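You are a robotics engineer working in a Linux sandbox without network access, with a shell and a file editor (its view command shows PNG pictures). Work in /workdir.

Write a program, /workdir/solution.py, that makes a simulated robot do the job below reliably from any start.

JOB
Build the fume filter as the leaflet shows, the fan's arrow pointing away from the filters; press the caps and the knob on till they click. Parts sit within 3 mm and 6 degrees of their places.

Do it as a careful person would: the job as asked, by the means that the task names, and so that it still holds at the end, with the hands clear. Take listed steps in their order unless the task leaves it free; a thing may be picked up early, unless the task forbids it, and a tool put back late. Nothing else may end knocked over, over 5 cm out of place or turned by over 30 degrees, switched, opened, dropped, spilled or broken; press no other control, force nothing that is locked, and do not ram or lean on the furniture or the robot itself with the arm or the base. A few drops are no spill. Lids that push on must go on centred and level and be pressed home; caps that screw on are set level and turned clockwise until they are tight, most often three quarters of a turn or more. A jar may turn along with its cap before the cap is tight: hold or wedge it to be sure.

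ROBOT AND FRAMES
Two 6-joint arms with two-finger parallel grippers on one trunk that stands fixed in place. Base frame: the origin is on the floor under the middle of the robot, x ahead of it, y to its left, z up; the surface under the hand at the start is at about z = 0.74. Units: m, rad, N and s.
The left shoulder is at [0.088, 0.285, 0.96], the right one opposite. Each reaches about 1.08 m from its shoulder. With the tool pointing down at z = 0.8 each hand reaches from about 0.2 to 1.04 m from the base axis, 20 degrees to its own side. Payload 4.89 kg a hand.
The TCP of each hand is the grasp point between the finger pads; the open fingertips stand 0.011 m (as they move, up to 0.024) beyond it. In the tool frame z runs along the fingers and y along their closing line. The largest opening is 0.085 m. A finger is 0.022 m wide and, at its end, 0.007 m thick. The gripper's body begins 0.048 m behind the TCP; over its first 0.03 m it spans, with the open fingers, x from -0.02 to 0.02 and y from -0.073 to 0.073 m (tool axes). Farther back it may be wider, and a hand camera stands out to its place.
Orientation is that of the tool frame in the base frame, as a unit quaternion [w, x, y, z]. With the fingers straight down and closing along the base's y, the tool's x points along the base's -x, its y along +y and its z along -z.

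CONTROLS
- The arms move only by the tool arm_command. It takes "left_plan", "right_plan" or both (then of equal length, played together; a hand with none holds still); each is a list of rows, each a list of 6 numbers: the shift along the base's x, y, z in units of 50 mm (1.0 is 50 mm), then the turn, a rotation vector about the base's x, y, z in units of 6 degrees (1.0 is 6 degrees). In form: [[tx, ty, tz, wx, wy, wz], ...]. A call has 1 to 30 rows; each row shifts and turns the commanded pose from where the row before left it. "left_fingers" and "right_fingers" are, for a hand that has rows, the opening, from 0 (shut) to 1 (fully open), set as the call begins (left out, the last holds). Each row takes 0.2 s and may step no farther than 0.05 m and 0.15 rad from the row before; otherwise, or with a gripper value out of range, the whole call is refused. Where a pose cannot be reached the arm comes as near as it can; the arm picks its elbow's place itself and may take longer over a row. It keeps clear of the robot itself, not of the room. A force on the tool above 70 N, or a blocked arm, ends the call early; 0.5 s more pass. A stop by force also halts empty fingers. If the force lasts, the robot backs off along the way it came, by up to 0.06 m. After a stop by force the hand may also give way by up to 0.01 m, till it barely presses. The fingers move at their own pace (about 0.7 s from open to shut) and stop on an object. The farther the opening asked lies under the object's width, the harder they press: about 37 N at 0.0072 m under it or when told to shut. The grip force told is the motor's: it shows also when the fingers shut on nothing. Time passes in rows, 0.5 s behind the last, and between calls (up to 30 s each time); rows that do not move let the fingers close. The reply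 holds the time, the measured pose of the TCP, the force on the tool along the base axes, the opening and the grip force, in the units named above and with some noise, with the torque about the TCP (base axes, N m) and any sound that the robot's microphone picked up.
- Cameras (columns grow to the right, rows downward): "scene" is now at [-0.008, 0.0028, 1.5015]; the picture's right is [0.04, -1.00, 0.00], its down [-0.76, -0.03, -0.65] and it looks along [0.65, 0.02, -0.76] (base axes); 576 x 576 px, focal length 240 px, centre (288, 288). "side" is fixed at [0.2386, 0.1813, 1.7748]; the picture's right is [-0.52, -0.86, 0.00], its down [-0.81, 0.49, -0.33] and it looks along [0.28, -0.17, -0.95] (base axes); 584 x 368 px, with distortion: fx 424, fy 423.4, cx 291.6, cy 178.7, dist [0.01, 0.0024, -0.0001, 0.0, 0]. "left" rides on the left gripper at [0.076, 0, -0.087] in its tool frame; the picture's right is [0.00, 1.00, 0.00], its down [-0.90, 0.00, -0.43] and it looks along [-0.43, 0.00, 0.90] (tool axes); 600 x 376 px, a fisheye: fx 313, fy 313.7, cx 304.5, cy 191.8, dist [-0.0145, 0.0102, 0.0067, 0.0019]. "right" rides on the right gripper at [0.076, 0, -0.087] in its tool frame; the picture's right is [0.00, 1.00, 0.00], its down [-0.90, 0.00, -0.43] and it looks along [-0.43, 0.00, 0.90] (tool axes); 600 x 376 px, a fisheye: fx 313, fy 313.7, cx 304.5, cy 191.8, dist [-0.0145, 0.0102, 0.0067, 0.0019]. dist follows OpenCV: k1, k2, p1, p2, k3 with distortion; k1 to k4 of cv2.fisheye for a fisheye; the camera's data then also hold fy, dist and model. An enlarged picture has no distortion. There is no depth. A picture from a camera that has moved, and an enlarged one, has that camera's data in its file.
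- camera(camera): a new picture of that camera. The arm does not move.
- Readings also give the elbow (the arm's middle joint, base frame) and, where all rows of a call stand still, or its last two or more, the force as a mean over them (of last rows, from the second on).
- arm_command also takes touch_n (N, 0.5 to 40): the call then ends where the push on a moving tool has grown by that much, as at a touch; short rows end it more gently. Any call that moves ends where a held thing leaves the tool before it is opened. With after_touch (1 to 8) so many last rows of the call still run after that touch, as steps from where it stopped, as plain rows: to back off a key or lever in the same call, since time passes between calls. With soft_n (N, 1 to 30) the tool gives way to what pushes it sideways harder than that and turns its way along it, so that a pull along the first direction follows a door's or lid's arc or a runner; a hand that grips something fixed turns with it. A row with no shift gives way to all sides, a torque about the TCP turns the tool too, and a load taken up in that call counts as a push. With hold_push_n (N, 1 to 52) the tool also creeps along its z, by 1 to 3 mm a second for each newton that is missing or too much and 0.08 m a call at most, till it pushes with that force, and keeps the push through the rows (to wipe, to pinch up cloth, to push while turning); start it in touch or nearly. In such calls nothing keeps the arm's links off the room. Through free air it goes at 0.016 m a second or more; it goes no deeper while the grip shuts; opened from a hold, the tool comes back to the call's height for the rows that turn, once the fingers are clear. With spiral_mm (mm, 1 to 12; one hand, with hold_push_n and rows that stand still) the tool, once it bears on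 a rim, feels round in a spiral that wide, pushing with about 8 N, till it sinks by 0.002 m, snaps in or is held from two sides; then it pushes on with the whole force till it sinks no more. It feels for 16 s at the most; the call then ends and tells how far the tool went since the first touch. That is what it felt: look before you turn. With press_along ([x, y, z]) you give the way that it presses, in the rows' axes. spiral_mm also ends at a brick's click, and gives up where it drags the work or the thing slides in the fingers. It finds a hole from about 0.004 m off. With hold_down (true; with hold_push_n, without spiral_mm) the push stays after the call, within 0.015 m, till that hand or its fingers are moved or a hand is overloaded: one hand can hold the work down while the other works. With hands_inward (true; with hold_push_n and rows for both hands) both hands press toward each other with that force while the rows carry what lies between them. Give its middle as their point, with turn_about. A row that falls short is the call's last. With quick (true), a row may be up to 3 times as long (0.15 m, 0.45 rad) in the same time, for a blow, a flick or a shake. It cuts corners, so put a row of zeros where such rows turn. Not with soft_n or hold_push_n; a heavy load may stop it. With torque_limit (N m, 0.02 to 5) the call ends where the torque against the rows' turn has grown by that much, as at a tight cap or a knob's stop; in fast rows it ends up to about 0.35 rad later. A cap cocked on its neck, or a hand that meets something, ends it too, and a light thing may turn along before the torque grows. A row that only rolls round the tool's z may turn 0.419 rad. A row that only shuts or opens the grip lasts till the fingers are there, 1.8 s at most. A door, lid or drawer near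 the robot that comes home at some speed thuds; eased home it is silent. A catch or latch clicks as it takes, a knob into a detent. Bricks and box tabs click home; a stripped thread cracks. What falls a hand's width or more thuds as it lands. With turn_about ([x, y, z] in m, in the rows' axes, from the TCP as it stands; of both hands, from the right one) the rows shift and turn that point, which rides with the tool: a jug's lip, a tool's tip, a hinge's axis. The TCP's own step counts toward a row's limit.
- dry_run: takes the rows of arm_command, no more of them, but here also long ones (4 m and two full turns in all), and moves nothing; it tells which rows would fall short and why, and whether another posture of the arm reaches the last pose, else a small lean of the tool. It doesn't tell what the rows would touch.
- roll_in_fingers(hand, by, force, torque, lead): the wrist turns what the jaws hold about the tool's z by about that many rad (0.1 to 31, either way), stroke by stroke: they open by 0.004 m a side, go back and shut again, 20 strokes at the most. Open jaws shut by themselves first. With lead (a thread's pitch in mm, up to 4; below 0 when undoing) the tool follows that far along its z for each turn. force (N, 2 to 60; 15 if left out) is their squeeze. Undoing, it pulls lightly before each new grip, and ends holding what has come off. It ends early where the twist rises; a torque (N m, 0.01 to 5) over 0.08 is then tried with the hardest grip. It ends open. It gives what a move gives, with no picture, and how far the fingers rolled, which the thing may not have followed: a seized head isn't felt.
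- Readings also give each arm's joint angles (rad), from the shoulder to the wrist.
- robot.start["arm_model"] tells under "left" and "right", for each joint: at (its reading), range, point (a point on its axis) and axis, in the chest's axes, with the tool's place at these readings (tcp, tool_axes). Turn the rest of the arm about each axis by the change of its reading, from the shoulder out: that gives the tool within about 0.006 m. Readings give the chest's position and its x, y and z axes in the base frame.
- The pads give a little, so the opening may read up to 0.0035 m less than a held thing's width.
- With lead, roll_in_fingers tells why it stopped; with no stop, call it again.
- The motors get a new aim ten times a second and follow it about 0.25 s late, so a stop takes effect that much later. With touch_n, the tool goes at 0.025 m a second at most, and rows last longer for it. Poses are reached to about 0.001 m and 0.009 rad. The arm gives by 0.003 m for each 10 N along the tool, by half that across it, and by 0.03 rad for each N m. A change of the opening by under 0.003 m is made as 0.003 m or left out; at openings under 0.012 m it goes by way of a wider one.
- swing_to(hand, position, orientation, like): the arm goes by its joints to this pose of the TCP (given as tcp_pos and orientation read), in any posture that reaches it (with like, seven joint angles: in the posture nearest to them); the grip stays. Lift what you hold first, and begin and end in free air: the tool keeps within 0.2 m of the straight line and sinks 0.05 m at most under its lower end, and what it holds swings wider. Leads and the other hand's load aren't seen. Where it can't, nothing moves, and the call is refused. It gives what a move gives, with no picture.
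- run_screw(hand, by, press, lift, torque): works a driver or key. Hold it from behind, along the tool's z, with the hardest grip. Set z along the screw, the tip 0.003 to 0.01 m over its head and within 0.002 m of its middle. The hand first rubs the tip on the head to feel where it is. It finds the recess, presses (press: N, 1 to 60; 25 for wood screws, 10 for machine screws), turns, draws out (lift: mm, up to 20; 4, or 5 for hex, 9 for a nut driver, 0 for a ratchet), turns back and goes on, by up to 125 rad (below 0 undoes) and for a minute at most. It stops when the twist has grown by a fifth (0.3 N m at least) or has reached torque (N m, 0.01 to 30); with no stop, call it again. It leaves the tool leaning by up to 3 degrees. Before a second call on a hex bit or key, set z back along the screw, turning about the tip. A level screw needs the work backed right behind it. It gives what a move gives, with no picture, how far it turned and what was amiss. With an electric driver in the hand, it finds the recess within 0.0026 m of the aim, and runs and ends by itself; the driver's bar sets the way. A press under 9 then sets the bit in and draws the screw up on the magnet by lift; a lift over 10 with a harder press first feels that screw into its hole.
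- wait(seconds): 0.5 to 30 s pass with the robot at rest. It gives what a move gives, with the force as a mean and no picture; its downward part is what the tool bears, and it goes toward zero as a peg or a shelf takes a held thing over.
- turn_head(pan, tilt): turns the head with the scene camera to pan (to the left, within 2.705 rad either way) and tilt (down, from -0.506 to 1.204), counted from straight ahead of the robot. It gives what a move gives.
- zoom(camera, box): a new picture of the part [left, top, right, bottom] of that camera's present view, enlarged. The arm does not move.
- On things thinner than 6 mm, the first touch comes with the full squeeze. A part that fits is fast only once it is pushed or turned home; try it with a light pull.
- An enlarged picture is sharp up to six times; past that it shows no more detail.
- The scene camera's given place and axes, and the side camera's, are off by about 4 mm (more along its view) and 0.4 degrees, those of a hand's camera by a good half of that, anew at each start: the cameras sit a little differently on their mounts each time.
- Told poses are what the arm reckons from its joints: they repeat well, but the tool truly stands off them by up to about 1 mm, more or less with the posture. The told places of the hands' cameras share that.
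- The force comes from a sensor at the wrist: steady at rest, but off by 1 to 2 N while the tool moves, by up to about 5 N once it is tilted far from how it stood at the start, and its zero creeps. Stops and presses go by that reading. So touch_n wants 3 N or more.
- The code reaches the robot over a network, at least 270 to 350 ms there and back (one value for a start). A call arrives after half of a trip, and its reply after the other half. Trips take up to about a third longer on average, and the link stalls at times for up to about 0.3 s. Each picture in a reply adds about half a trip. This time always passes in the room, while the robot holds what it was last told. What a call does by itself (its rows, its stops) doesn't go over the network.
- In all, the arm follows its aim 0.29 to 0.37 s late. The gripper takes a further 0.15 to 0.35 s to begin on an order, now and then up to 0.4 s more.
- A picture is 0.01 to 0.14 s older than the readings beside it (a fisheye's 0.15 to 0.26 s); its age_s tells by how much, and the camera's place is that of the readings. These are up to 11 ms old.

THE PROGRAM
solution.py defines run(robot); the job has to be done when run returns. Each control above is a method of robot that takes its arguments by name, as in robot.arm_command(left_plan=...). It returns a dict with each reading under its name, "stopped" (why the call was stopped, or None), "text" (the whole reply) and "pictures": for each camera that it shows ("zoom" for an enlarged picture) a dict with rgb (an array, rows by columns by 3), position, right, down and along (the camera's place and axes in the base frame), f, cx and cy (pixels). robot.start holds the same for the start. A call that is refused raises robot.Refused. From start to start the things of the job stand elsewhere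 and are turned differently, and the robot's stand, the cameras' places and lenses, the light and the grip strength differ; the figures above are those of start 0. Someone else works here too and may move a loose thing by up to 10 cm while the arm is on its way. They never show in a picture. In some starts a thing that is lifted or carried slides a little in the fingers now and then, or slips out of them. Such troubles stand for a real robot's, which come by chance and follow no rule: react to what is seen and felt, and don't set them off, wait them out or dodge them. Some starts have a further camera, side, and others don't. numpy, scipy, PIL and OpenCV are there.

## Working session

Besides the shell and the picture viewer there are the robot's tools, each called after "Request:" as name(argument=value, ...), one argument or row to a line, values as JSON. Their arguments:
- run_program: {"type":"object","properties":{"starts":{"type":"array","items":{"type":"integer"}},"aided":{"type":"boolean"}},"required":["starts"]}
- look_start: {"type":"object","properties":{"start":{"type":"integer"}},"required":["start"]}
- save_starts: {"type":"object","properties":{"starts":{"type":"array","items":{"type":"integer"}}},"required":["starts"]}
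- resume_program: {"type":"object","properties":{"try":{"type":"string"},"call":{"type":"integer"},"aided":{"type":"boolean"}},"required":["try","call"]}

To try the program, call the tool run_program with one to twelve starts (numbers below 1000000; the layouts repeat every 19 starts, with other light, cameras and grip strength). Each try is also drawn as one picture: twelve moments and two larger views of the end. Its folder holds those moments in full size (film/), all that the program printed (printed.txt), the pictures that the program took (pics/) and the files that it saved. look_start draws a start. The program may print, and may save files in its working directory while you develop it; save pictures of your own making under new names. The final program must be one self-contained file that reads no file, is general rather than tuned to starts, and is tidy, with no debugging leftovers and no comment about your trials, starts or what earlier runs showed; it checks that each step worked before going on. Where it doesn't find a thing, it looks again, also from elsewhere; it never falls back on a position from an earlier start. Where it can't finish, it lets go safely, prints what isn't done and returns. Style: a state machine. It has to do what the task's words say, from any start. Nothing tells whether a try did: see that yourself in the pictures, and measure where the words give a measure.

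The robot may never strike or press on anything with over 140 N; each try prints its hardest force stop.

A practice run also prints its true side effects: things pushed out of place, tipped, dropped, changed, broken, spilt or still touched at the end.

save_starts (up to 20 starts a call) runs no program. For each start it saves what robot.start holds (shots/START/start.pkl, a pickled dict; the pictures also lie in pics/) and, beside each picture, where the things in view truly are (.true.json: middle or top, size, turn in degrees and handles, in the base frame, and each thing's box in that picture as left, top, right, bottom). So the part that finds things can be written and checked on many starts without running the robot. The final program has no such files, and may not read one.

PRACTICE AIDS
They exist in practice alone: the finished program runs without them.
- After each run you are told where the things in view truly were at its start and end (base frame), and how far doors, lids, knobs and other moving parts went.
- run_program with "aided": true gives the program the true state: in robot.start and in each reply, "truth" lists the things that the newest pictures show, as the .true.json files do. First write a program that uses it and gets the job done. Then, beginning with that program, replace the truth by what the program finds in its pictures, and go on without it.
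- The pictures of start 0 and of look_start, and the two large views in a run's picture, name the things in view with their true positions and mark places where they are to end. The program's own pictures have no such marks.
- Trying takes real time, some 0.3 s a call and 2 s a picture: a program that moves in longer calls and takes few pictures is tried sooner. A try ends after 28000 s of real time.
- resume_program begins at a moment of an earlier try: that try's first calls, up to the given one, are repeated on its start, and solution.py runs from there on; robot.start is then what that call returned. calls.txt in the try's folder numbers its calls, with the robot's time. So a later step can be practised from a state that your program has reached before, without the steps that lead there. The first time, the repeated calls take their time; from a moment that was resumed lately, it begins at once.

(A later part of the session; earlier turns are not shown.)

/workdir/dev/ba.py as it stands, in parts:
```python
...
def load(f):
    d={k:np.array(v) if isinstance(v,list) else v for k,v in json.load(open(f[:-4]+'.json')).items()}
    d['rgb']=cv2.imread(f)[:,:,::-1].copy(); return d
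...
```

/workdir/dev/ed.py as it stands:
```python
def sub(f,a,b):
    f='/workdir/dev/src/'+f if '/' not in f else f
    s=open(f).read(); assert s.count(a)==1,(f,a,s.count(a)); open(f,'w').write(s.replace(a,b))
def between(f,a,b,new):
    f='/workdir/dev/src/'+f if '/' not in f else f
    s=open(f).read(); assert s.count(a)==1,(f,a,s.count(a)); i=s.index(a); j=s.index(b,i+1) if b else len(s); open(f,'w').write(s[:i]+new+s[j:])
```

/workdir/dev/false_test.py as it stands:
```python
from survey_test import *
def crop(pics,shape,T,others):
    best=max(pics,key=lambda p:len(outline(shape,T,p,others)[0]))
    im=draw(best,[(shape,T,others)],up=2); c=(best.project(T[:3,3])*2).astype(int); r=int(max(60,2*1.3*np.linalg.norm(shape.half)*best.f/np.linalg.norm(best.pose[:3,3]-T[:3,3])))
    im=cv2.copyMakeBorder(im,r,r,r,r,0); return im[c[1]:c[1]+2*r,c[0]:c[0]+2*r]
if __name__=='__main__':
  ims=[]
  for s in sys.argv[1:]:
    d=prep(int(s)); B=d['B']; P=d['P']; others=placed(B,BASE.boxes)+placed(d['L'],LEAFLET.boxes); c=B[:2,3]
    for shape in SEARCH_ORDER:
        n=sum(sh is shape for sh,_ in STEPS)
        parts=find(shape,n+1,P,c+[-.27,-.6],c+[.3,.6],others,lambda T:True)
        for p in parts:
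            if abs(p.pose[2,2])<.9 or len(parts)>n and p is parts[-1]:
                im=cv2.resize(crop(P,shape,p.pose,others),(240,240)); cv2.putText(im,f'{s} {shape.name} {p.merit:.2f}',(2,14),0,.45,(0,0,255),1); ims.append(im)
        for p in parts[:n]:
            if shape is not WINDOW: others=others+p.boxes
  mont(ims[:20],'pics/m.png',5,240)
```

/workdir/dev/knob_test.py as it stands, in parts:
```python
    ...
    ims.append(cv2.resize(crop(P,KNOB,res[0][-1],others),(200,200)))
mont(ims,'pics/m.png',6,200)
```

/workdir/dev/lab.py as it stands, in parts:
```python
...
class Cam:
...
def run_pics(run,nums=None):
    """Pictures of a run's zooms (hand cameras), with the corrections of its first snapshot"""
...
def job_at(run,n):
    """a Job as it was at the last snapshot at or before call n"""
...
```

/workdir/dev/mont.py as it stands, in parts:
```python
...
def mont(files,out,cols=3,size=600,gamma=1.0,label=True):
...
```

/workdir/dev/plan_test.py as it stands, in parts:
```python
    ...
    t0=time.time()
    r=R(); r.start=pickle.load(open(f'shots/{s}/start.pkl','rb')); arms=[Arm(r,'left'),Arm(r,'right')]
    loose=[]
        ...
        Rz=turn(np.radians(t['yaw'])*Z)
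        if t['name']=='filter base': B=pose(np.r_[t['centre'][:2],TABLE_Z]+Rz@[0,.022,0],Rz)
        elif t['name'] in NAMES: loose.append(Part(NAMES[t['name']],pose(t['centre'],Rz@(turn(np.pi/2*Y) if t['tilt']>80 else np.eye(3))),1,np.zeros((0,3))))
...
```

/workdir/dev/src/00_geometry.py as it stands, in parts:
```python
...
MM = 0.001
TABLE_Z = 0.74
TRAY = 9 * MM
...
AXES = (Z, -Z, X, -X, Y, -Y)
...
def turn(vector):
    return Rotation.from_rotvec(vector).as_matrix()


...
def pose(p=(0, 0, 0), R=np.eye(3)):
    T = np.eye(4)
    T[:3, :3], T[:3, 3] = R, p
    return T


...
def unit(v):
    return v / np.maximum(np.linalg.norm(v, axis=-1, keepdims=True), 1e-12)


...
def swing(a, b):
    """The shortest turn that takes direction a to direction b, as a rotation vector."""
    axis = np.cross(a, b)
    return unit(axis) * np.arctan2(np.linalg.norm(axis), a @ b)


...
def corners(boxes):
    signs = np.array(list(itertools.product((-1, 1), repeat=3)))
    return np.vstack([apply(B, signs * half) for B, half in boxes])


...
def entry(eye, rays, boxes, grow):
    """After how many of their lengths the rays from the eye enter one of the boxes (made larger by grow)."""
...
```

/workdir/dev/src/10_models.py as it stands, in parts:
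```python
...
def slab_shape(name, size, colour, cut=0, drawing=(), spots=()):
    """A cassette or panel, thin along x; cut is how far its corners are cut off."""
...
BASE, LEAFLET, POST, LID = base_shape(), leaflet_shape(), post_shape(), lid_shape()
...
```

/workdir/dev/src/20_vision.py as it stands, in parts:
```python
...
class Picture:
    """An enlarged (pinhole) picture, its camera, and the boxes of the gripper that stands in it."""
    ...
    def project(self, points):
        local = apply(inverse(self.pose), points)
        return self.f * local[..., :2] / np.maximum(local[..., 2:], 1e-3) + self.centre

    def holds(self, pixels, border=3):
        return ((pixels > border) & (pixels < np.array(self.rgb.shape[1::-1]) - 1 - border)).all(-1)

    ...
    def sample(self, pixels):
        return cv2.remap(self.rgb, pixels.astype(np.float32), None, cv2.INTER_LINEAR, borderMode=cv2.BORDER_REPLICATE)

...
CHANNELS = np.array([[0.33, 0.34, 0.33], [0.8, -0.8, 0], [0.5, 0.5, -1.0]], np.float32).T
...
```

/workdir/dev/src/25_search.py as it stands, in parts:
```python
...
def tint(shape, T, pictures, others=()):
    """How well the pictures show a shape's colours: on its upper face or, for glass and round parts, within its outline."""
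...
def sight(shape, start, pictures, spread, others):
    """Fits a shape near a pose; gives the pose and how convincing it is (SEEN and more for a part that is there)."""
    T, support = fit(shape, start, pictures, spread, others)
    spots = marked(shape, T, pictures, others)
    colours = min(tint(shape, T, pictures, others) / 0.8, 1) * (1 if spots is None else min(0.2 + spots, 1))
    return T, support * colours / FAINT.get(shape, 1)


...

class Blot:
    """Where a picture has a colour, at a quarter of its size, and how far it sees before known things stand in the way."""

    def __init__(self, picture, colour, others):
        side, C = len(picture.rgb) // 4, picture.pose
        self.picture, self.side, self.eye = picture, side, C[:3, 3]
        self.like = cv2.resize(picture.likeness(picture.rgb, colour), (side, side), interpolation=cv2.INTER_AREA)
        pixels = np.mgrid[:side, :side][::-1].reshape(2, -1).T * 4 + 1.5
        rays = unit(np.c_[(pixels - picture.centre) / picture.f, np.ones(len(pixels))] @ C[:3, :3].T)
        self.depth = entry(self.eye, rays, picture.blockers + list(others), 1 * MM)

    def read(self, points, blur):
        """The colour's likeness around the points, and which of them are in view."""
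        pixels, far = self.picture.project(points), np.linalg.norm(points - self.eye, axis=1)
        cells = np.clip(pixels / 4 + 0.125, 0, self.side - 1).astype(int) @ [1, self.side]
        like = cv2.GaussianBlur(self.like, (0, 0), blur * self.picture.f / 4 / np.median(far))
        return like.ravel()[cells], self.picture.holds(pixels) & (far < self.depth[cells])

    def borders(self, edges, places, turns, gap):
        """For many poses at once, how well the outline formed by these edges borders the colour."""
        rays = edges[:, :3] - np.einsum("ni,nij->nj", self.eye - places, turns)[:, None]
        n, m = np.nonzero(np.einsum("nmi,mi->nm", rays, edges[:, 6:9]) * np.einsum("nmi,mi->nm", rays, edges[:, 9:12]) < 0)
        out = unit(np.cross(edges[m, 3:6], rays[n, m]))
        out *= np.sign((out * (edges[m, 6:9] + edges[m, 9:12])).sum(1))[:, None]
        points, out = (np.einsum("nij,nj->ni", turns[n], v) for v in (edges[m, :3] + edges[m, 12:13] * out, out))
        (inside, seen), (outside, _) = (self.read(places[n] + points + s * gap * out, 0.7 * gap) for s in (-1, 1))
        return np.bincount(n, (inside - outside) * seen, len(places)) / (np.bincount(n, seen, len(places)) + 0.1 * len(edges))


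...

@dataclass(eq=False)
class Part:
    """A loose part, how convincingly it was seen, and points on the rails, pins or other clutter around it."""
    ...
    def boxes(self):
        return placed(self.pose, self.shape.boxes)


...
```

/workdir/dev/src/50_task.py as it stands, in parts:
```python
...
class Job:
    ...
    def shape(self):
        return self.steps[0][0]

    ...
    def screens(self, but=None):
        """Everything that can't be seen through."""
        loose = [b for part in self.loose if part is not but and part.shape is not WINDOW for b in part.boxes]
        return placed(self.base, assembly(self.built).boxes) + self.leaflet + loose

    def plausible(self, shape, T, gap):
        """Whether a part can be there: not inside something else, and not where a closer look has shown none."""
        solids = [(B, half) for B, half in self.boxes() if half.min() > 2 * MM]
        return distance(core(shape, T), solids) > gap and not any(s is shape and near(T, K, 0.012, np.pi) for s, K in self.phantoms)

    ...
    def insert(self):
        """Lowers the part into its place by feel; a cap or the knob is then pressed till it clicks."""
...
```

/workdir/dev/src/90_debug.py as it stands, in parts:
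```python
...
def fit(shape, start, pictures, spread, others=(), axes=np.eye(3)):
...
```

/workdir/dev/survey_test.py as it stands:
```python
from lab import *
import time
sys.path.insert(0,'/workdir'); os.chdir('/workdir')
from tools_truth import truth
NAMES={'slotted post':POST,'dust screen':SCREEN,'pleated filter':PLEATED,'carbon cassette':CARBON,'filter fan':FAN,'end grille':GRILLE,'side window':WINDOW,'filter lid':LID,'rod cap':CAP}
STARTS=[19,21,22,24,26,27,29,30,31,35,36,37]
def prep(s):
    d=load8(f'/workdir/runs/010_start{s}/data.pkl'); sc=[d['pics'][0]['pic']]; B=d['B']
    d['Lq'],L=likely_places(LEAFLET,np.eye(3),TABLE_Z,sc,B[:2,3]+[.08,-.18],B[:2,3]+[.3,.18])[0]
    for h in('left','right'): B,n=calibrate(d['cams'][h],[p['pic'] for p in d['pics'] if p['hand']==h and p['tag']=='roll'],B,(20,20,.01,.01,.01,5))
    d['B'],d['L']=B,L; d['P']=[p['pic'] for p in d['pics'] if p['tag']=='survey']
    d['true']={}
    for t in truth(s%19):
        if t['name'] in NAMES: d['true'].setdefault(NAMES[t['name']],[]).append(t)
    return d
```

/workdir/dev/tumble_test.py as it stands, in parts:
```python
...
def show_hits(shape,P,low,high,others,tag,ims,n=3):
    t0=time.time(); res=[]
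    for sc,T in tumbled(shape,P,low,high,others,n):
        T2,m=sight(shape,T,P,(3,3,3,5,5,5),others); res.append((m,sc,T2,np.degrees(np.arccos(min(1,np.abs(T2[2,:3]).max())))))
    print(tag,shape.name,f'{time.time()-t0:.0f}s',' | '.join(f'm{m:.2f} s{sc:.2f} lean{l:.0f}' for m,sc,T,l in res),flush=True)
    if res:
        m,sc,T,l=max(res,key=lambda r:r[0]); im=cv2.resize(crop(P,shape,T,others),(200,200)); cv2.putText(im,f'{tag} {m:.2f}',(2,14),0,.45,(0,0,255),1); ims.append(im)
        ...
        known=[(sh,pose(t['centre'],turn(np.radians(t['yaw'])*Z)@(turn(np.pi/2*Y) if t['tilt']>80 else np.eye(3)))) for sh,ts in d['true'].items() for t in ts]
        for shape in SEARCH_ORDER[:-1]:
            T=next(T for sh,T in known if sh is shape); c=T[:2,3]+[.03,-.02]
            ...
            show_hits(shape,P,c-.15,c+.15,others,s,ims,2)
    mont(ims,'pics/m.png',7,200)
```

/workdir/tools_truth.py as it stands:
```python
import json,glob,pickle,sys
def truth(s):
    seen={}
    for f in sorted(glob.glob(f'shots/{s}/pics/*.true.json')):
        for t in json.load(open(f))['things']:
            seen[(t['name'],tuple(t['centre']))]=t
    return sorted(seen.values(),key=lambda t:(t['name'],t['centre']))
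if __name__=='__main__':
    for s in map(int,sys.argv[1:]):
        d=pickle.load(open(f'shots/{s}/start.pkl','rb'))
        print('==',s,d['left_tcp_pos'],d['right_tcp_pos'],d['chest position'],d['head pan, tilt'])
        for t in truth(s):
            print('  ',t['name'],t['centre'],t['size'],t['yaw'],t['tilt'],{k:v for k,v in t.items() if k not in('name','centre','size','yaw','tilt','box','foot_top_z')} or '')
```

View /workdir/pics/m.png

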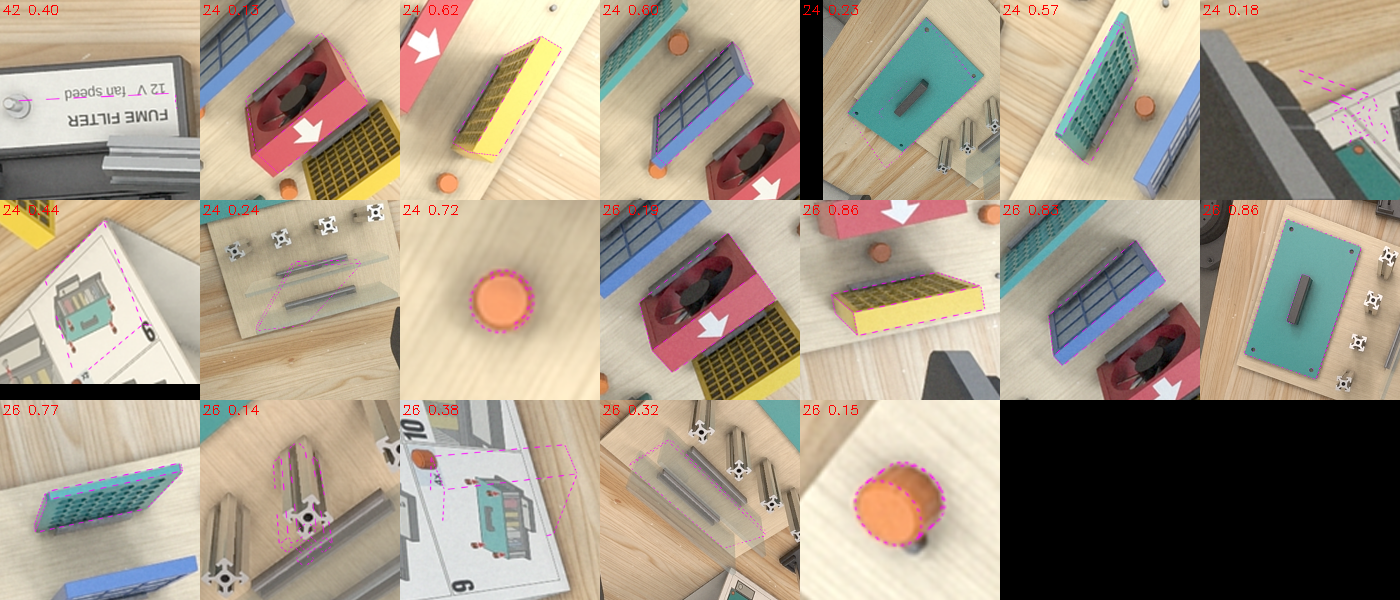

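```bash
cd /workdir && cat > /tmp/e5.py <<'EOF'
import sys; sys.path.insert(0,'/workdir/dev')
from ed import *
between('25_search.py','class Blot:','@dataclass(eq=False)\nclass Part:','''class Sketch:
    """A picture's edges, as straight segments and as a map for each direction, and how far it sees before known things."""
    BINS = 12

    def __init__(self, picture, others):
        self.picture, self.eye, self.side = picture, picture.pose[:3, 3], len(picture.rgb)
        light = cv2.GaussianBlur((picture.rgb / 255) ** 2.2, (0, 0), 1.1)
        gx, gy = (cv2.Sobel(light @ CHANNELS, -1, dx, 1 - dx, scale=1 / 8) for dx in (1, 0))
        xx, yy, xy = (cv2.GaussianBlur(product.sum(2), (0, 0), 0.6) for product in (gx * gx, gy * gy, gx * gy))
        contrast, angle = np.sqrt(xx + yy) / (light.mean(2) + 0.01) ** 0.8, np.arctan2(2 * xy, xx - yy) / 2
        pixels, normal = np.mgrid[:self.side, :self.side][::-1].transpose(1, 2, 0), np.dstack([np.cos(angle), np.sin(angle)])
        beside = [cv2.remap(contrast, (pixels + s * normal).astype(np.float32), None, cv2.INTER_LINEAR) for s in (-1, 1)]
        weight = (contrast >= np.maximum(*beside)) * (1 - 1 / (1 + (contrast / 0.025) ** 2))
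        self.depth = entry(self.eye, self.rays(pixels[2::4, 2::4].reshape(-1, 2)), picture.blockers + list(others), 1 * MM)
        self.maps, segments = [], []
        for k in range(self.BINS):
            own = (weight * (np.cos(2 * (angle - k * np.pi / self.BINS)) > 0.88)).astype(np.float32)
            spread = np.maximum.reduce([cv2.dilate(own, np.ones((n, n))) * share for n, share in ((3, 1), (5, 0.75), (7, 0.45), (11, 0.2))])
            self.maps.append(spread - 0.5 * cv2.blur(spread, (25, 25)))
            _, labels, stats, _ = cv2.connectedComponentsWithStats((own > 0.2).astype(np.uint8))
            for i in 1 + np.flatnonzero(stats[1:, 4] > 25):
                x, y, width, height, _ = stats[i]
                points = np.argwhere(labels[y:y + height, x:x + width] == i)[:, ::-1] + [x, y]
                along = np.linalg.svd(points - points.mean(0), full_matrices=False)[2][0]
                reach = (points - points.mean(0)) @ along
                segments.append(points.mean(0) + np.outer([reach.min(), reach.max()], along))
        self.maps, self.segments = np.array(self.maps), self.rays(np.reshape(segments, (-1, 2))).reshape(-1, 2, 3)

    def rays(self, pixels):
        return unit(np.c_[(pixels - self.picture.centre) / self.picture.f, np.ones(len(pixels))] @ self.picture.pose[:3, :3].T)

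    def read(self, points, along):
        """How clear an edge there is at each point in the given direction, and which of the points are in view."""
        pixels = self.picture.project(points)
        dx, dy = (self.picture.project(points + along) - pixels).T
        x, y = np.clip(pixels + 0.5, 0, self.side - 1).astype(int).T
        seen = self.picture.holds(pixels) & (np.linalg.norm(points - self.eye, axis=1) < self.depth[y // 4 * (self.side // 4) + x // 4])
        return self.maps[np.round(np.arctan2(dx, -dy) / np.pi * self.BINS).astype(int) % self.BINS, y, x] * seen, seen

    def rate(self, edges, places, turns):
        """For many poses of a box at once, how well its edges lie on those of the picture."""
        eyes = np.einsum("ni,nij->nj", self.eye - places, turns)
        facing = [eyes @ edges[:, i:i + 3].T > (edges[:, :3] * edges[:, i:i + 3]).sum(1) for i in (6, 9)]
        n, m = np.nonzero(facing[0] | facing[1])
        points, along = (np.einsum("nij,nj->ni", turns[n], edges[m, i:i + 3]) for i in (0, 3))
        clear, seen = self.read(places[n] + points, along)
        return np.bincount(n, clear, len(places)) / (np.bincount(n, 0.3 + 0.7 * seen, len(places)) + 1e-9)


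def strange_lines(sketches, low, high):
    """The ends of straight edges in space that all pictures agree on and that belong to no known thing, table or tray."""
    found = []
    for a, b in itertools.permutations(sketches, 2):
        planes = unit(np.cross(b.segments[:, 0], b.segments[:, 1]))
        depths = (planes @ (b.eye - a.eye))[:, None] / (np.einsum("sei,ti->ste", a.segments, planes) + 1e-12)
        ends = (a.eye + a.segments[:, None] * depths[..., None]).reshape(-1, 2, 3)
        heights, length = ends[..., 2] - TABLE_Z, np.linalg.norm(ends[:, 0] - ends[:, 1], axis=1)
        keep = (ends[..., :2] > low).all((1, 2)) & (ends[..., :2] < high).all((1, 2)) & (length > 0.02) & (length < 0.2)
        keep &= (heights.min(1) > -2 * MM) & (heights.max(1) > 3 * MM) & (heights.max(1) < 0.2) & (np.abs(heights - TRAY).max(1) > 2 * MM)
        found.append(ends[keep])
    ends = np.vstack(found)
    along = np.repeat(ends[:, 1] - ends[:, 0], 12, axis=0)
    points = np.repeat(ends[:, 0], 12, axis=0) + along * np.tile(np.linspace(0.05, 0.95, 12), len(ends))[:, None]
    clear = np.sort([sketch.read(points, 0.05 * along)[0].reshape(-1, 12).mean(1) for sketch in sketches], axis=0)
    score, lines = np.maximum(clear, 0.1).prod(0) * np.linalg.norm(along[::12], axis=1) ** 0.7, []
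    while len(lines) < 70 and score.max(initial=0) > 0:
        lines.append(ends[score.argmax()])
        way = unit(lines[-1][1] - lines[-1][0])
        score[np.linalg.norm(np.cross(ends - lines[-1][0], way), axis=2).max(1) < 4 * MM] = 0
    return lines


def tumbled(shape, sketches, lines, count):
    """Rough poses of a box-like shape that lies any way at all: hung by one of its edges on each line and swung around it."""
    centre, half = shape.boxes[0][0][:3, 3], np.abs(corners(shape.boxes[:1 + (shape is not LID)]) - shape.boxes[0][0][:3, 3]).max(0)
    edges, rng = slab_shape("", 2 * half / MM, shape.colour).edges, np.random.default_rng(0)
    edges = edges[np.linalg.norm(edges[:, 3:6], axis=1) > 2 * MM]
    edges = edges[np.linspace(0, len(edges) - 1, 40).astype(int)]

    def best(places, turns, keep):
        above = places[:, 2] - np.abs(turns[:, 2]) @ half > TABLE_Z - 3 * MM
        score = np.full(len(places), -1.0)
        score[above] = sum(sketch.rate(edges, places[above], turns[above]) for sketch in sketches) / len(sketches)
        order = np.argsort(-score)[:keep]
        return score[order], places[order], turns[order]

    found = []
    for a, b in lines:
        way, length, places, turns = unit(b - a), np.linalg.norm(b - a), [], []
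        for axis in [axis for axis in AXES if abs(axis @ half) > max(0.02, length / 2 - 0.005)]:
            swung = turn(np.outer(np.radians(np.arange(0, 360, 4)), way)) @ turn(swing(axis, way))
            room = abs(axis @ half) - length / 2
            for slide in np.linspace(-room, room, min(int(abs(room) / 0.004) + 1, 5)):
                places.append((a + b) / 2 + slide * way - swung @ (half * (axis == 0)))
                turns.append(swung)
        if places:
            found.append(best(np.vstack(places), np.vstack(turns), 3))
    poses = []
    for score, places, turns in sorted(found, key=lambda draws: -draws[0][0])[:4 * count]:
        for size in (4 * MM, 2.5 * MM, 1.5 * MM, 1 * MM):
            copies, jolt = np.arange(300) % len(places), rng.normal(size=(300, 6)) * size * (np.arange(300) >= len(places))[:, None]
            score, places, turns = best(places[copies] + jolt[:, :3] * 0.6, turn(jolt[:, 3:] * 0.6 / half.max()) @ turns[copies], 10)
        poses.append((score[0], pose(places[0] - turns[0] @ centre, turns[0])))
    poses.sort(key=lambda found: -found[0])
    return [(s, T) for i, (s, T) in enumerate(poses) if all(np.linalg.norm(T[:3, 3] - K[:3, 3]) > 3 * MM for _, K in poses[:i])][:count]


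''')
EOF
python3 /tmp/e5.py; python3 - <<'EOF'
s=open('/workdir/dev/tumble_test.py').read()
s=s.replace("    for sc,T in tumbled(shape,P,low,high,others,n):\n        T2,m=sight(shape,T,P,(3,3,3,5,5,5),others);","    S=[Sketch(p,others) for p in P]; L=strange_lines(S,low,high); t1=time.time()-t0\n    for sc,T in tumbled(shape,S,L,5):\n        T2,m=max((sight(shape,K,P,(2,2,2,3,3,3),others) for K in ([T] if shape.reversible else [T@pose(R=turn(np.pi*a)) for a in(0*X,X,Y,Z)])),key=lambda r:r[1]);")
s=s.replace("f'{time.time()-t0:.0f}s'","f'{t1:.0f}/{time.time()-t0:.0f}s'").replace("SEARCH_ORDER[:-1]","SEARCH_ORDER[:-2]").replace("' | '.join(f'm{m:.2f} s{sc:.2f} lean{l:.0f}'","' | '.join(f'm{m:.2f} s{sc:.2f} l{l:.0f}'").replace("'pics/m.png',7,200","'pics/m.png',6,200")
open('/workdir/dev/tumble_test.py','w').write(s)
EOF
time dev/py dev/tumble_test.py 24 26
```

```text
42 post 4/5s m0.33 s0.61 l14 | m0.02 s0.59 l9 | m0.00 s0.59 l2 | m0.27 s0.58 l16 | m0.20 s0.53 l22
24 fan 3/5s m0.78 s0.70 l1 | m0.15 s0.49 l1 | m0.01 s0.46 l6 | m0.07 s0.45 l5 | m0.00 s0.44 l13
24 carbon cassette 3/4s m0.62 s0.59 l0 | m0.78 s0.58 l0 | m0.58 s0.58 l0 | m0.77 s0.52 l0 | m0.06 s0.48 l4
24 dust screen 3/4s m0.79 s0.67 l0 | m0.79 s0.57 l0 | m0.01 s0.49 l4 | m0.02 s0.46 l4 | m0.01 s0.45 l8
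24 lid 1/4s m0.91 s0.78 l0 | m0.90 s0.77 l0 | m0.23 s0.65 l1 | m0.23 s0.63 l1 | m0.06 s0.60 l11
24 end grille 3/4s m0.72 s0.66 l0 | m0.02 s0.53 l7 | m0.02 s0.49 l6 | m0.03 s0.48 l3 | m0.08 s0.46 l6
24 post 1/2s m0.11 s0.59 l34 | m0.04 s0.58 l44 | m0.75 s0.53 l0 | m0.75 s0.51 l0 | m0.00 s0.47 l17
24 pleated filter 3/4s m0.72 s0.74 l11 | m0.03 s0.46 l42 | m0.00 s0.46 l35 | m0.01 s0.44 l34 | m0.01 s0.44 l42
24 side window 1/3s m0.70 s0.58 l0 | m0.70 s0.58 l0 | m0.70 s0.56 l2 | m0.70 s0.56 l2 | m0.46 s0.55 l1
26 fan 2/5s m0.82 s0.71 l0 | m0.05 s0.53 l16 | m0.13 s0.51 l5 | m0.10 s0.51 l3 | m0.01 s0.46 l4
26 carbon cassette 2/4s m0.86 s0.64 l0 | m0.65 s0.63 l0 | m0.28 s0.54 l13 | m0.46 s0.53 l18 | m0.03 s0.51 l8
26 dust screen 2/3s m0.83 s0.64 l0 | m0.59 s0.64 l2 | m0.20 s0.55 l2 | m0.20 s0.55 l6 | m0.20 s0.52 l6
26 lid 2/5s m0.86 s0.77 l0 | m0.84 s0.77 l0 | m0.18 s0.68 l3 | m0.02 s0.66 l4 | m0.23 s0.66 l2
26 end grille 1/3s m0.76 s0.66 l0 | m0.55 s0.54 l2 | m0.56 s0.53 l0 | m0.08 s0.53 l0 | m0.08 s0.51 l2
26 post 2/3s m0.04 s0.55 l37 | m0.03 s0.54 l33 | m0.04 s0.53 l37 | m0.05 s0.52 l37 | m0.04 s0.51 l3
26 pleated filter 1/2s m0.65 s0.61 l0 | m0.64 s0.58 l0 | m0.46 s0.56 l11 | m0.41 s0.56 l1 | m0.33 s0.55 l2
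26 side window 2/3s m0.72 s0.57 l0 | m0.98 s0.56 l6 | m0.71 s0.55 l1 | m0.04 s0.50 l30 | m0.00 s0.48 l36
real	1m6.352s
user	1m23.546s
sys	0m2.649s
```

View /workdir/pics/m.png

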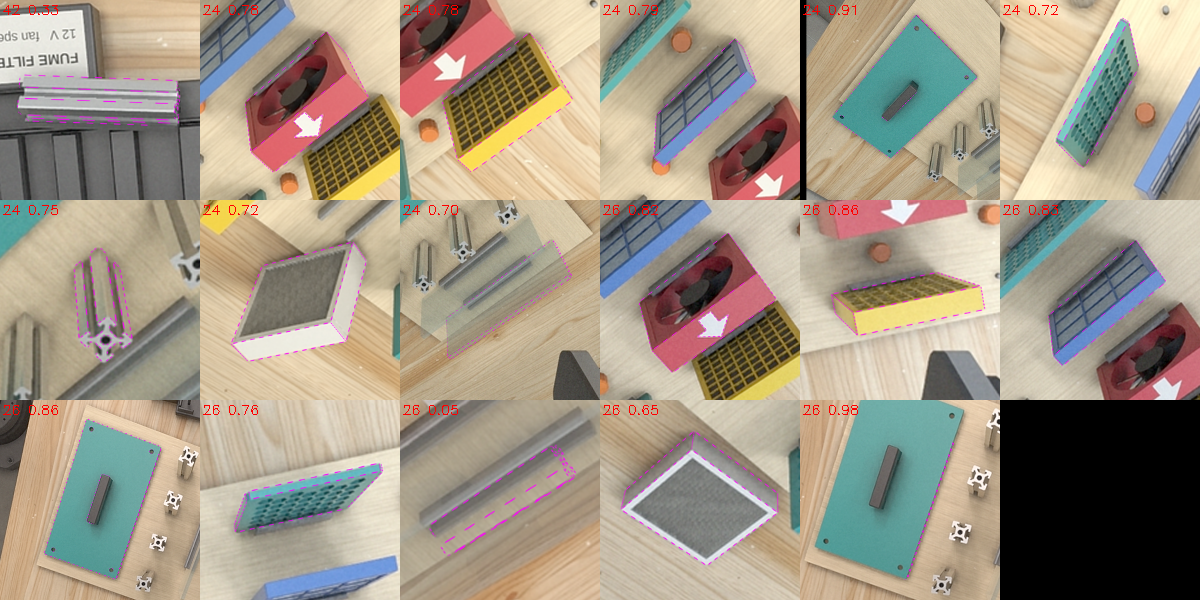

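```bash
cd /workdir && cat > /tmp/t.py <<'EOF'
from false_test import *
job=job_at('013_start42',125); job.loose=[p for p in job.loose if p.shape is not POST]; others=job.screens()
P=list(run_pics('013_start42',range(127,134))[0].values()); c=np.array([.683,.125])
S=[Sketch(p,others) for p in P]; L=strange_lines(S,c-.19,c+.19)
T=tumbled(POST,S,L,5)[0][1]; res=[]
for r in range(0,90,15):
    K,q=fit(POST,T@pose(R=turn(np.radians(r)*Z)),P,(3,3,3,6,6,6),others); res.append((q,K)); print(r,round(q,2),round(tint(POST,K,P,others),2),K[:3,3]*1000,K[2,:3],job.plausible(POST,K,0))
K=max(res,key=lambda r:r[0])[1]
mont([cv2.resize(crop([p],POST,K,others),(450,450)) for p in P],'pics/m.png',3,450)
EOF
dev/py /tmp/t.py
```

```text
0 0.45 0.63 [656.75  34.83 768.63] [ 0.97  0.24 -0.04] True
15 0.43 0.83 [652.94  35.57 767.62] [ 1.   -0.04  0.  ] True
30 0.35 0.64 [656.32  35.8  763.57] [ 1.   -0.06  0.07] False
45 0.38 0.51 [660.93  35.36 766.7 ] [ 0.86 -0.51  0.06] True
60 0.52 0.92 [659.59  35.19 765.65] [ 0.53 -0.85  0.  ] True
75 0.52 0.92 [659.58  35.2  765.65] [ 0.53 -0.85  0.  ] True
```

View /workdir/pics/m.png

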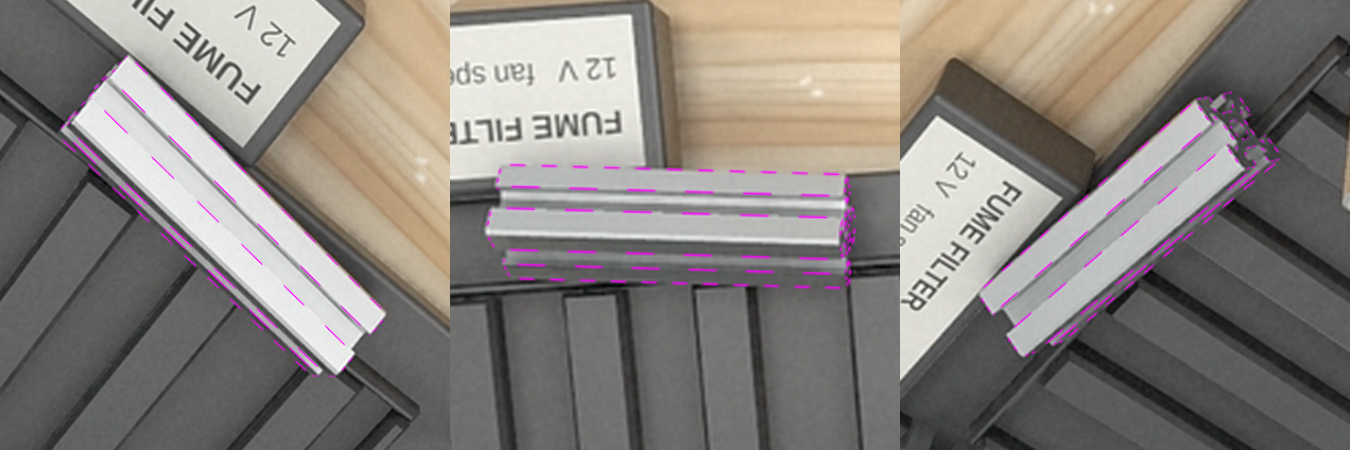

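```bash
cd /workdir && cat > /tmp/t.py <<'EOF'
from survey_test import *
ims=[]
for s in range(19):
    d=pickle.load(open(f'shots/{s}/start.pkl','rb')); t=[t for t in truth(s) if t['name']=='filter base'][0]
    c=np.r_[t['centre'][:2],TABLE_Z]+turn(np.radians(t['yaw'])*Z)@[0,.022,0]
    p=Picture(d['pictures']['scene'],Cam(),[])
    g=np.stack(np.meshgrid(np.linspace(.75,-.75,300),np.linspace(.45,-.45,180)),-1)[...,::-1]
    im=p.sample(p.project(c+np.dstack([g,0*g[...,0]]))).astype(np.uint8)[...,::-1].copy()
    for x in(-.19,-.3): cv2.line(im,(130,int(90-x*200)),(170,int(90-x*200)),(0,0,255),1)
    cv2.putText(im,f'{s} x={c[0]:.2f}',(2,12),0,.45,(0,0,255),1); ims.append(im)
mont(ims,'pics/m.png',5,300)
EOF
dev/py /tmp/t.py
```

```text
(no output)
```

View /workdir/pics/m.png

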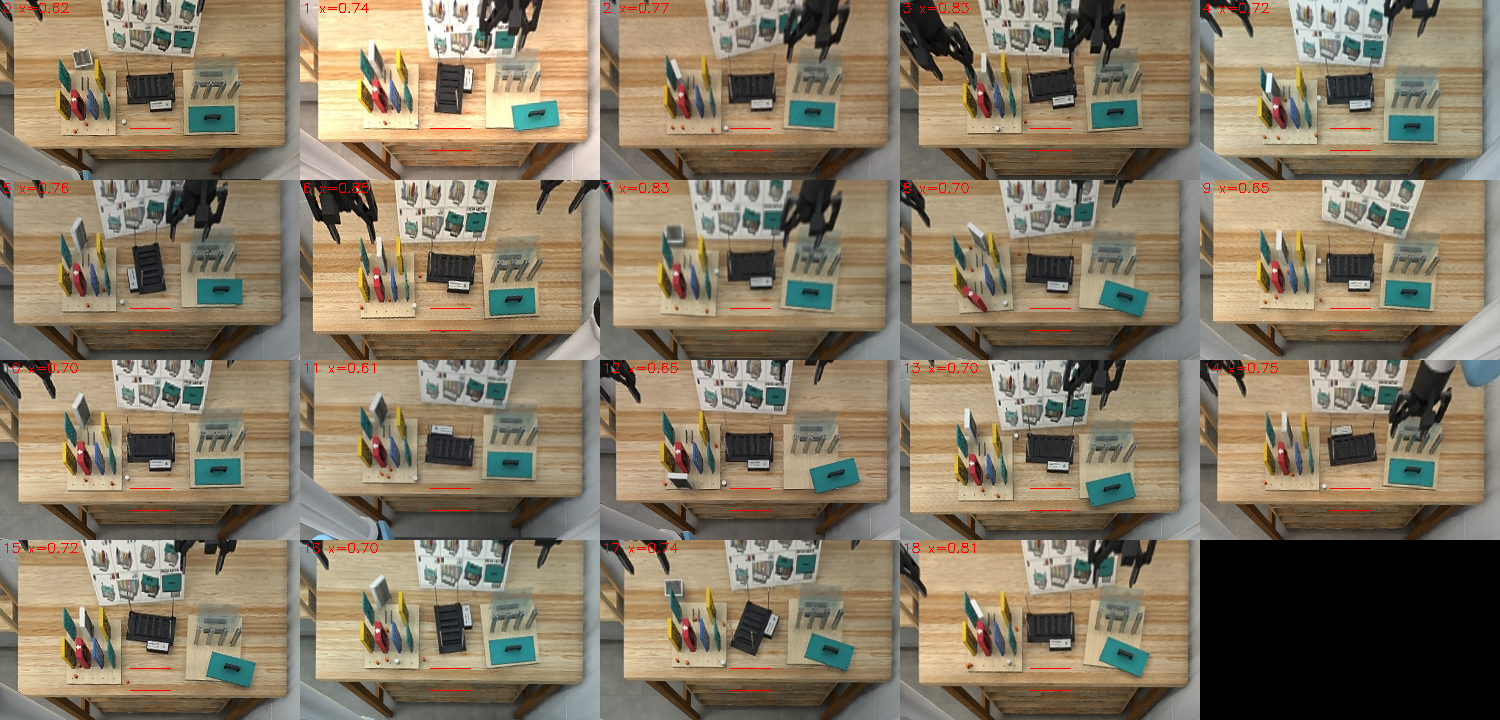

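```bash
cd /workdir && wc -l dev/src/*.py && ls dev
```

```text
  145 dev/src/00_geometry.py
  189 dev/src/10_models.py
  209 dev/src/20_vision.py
  293 dev/src/25_search.py
  194 dev/src/30_arm.py
  170 dev/src/40_plan.py
  456 dev/src/50_task.py
  103 dev/src/90_debug.py
 1759 total
ba.py
baseD.pkl
basefit.py
build.py
cal004.npy
collect.py
collect2.py
collect3.py
ed.py
explore_lib.py
false_test.py
find_stats.py
find_test.py
knob_test.py
lab.py
lg.sh
mont.py
partfit.py
plan_test.py
py
reach.py
rect.py
src
sum.py
survey_test.py
sw.py
tumble_test.py
win_test.py
zm.py
```

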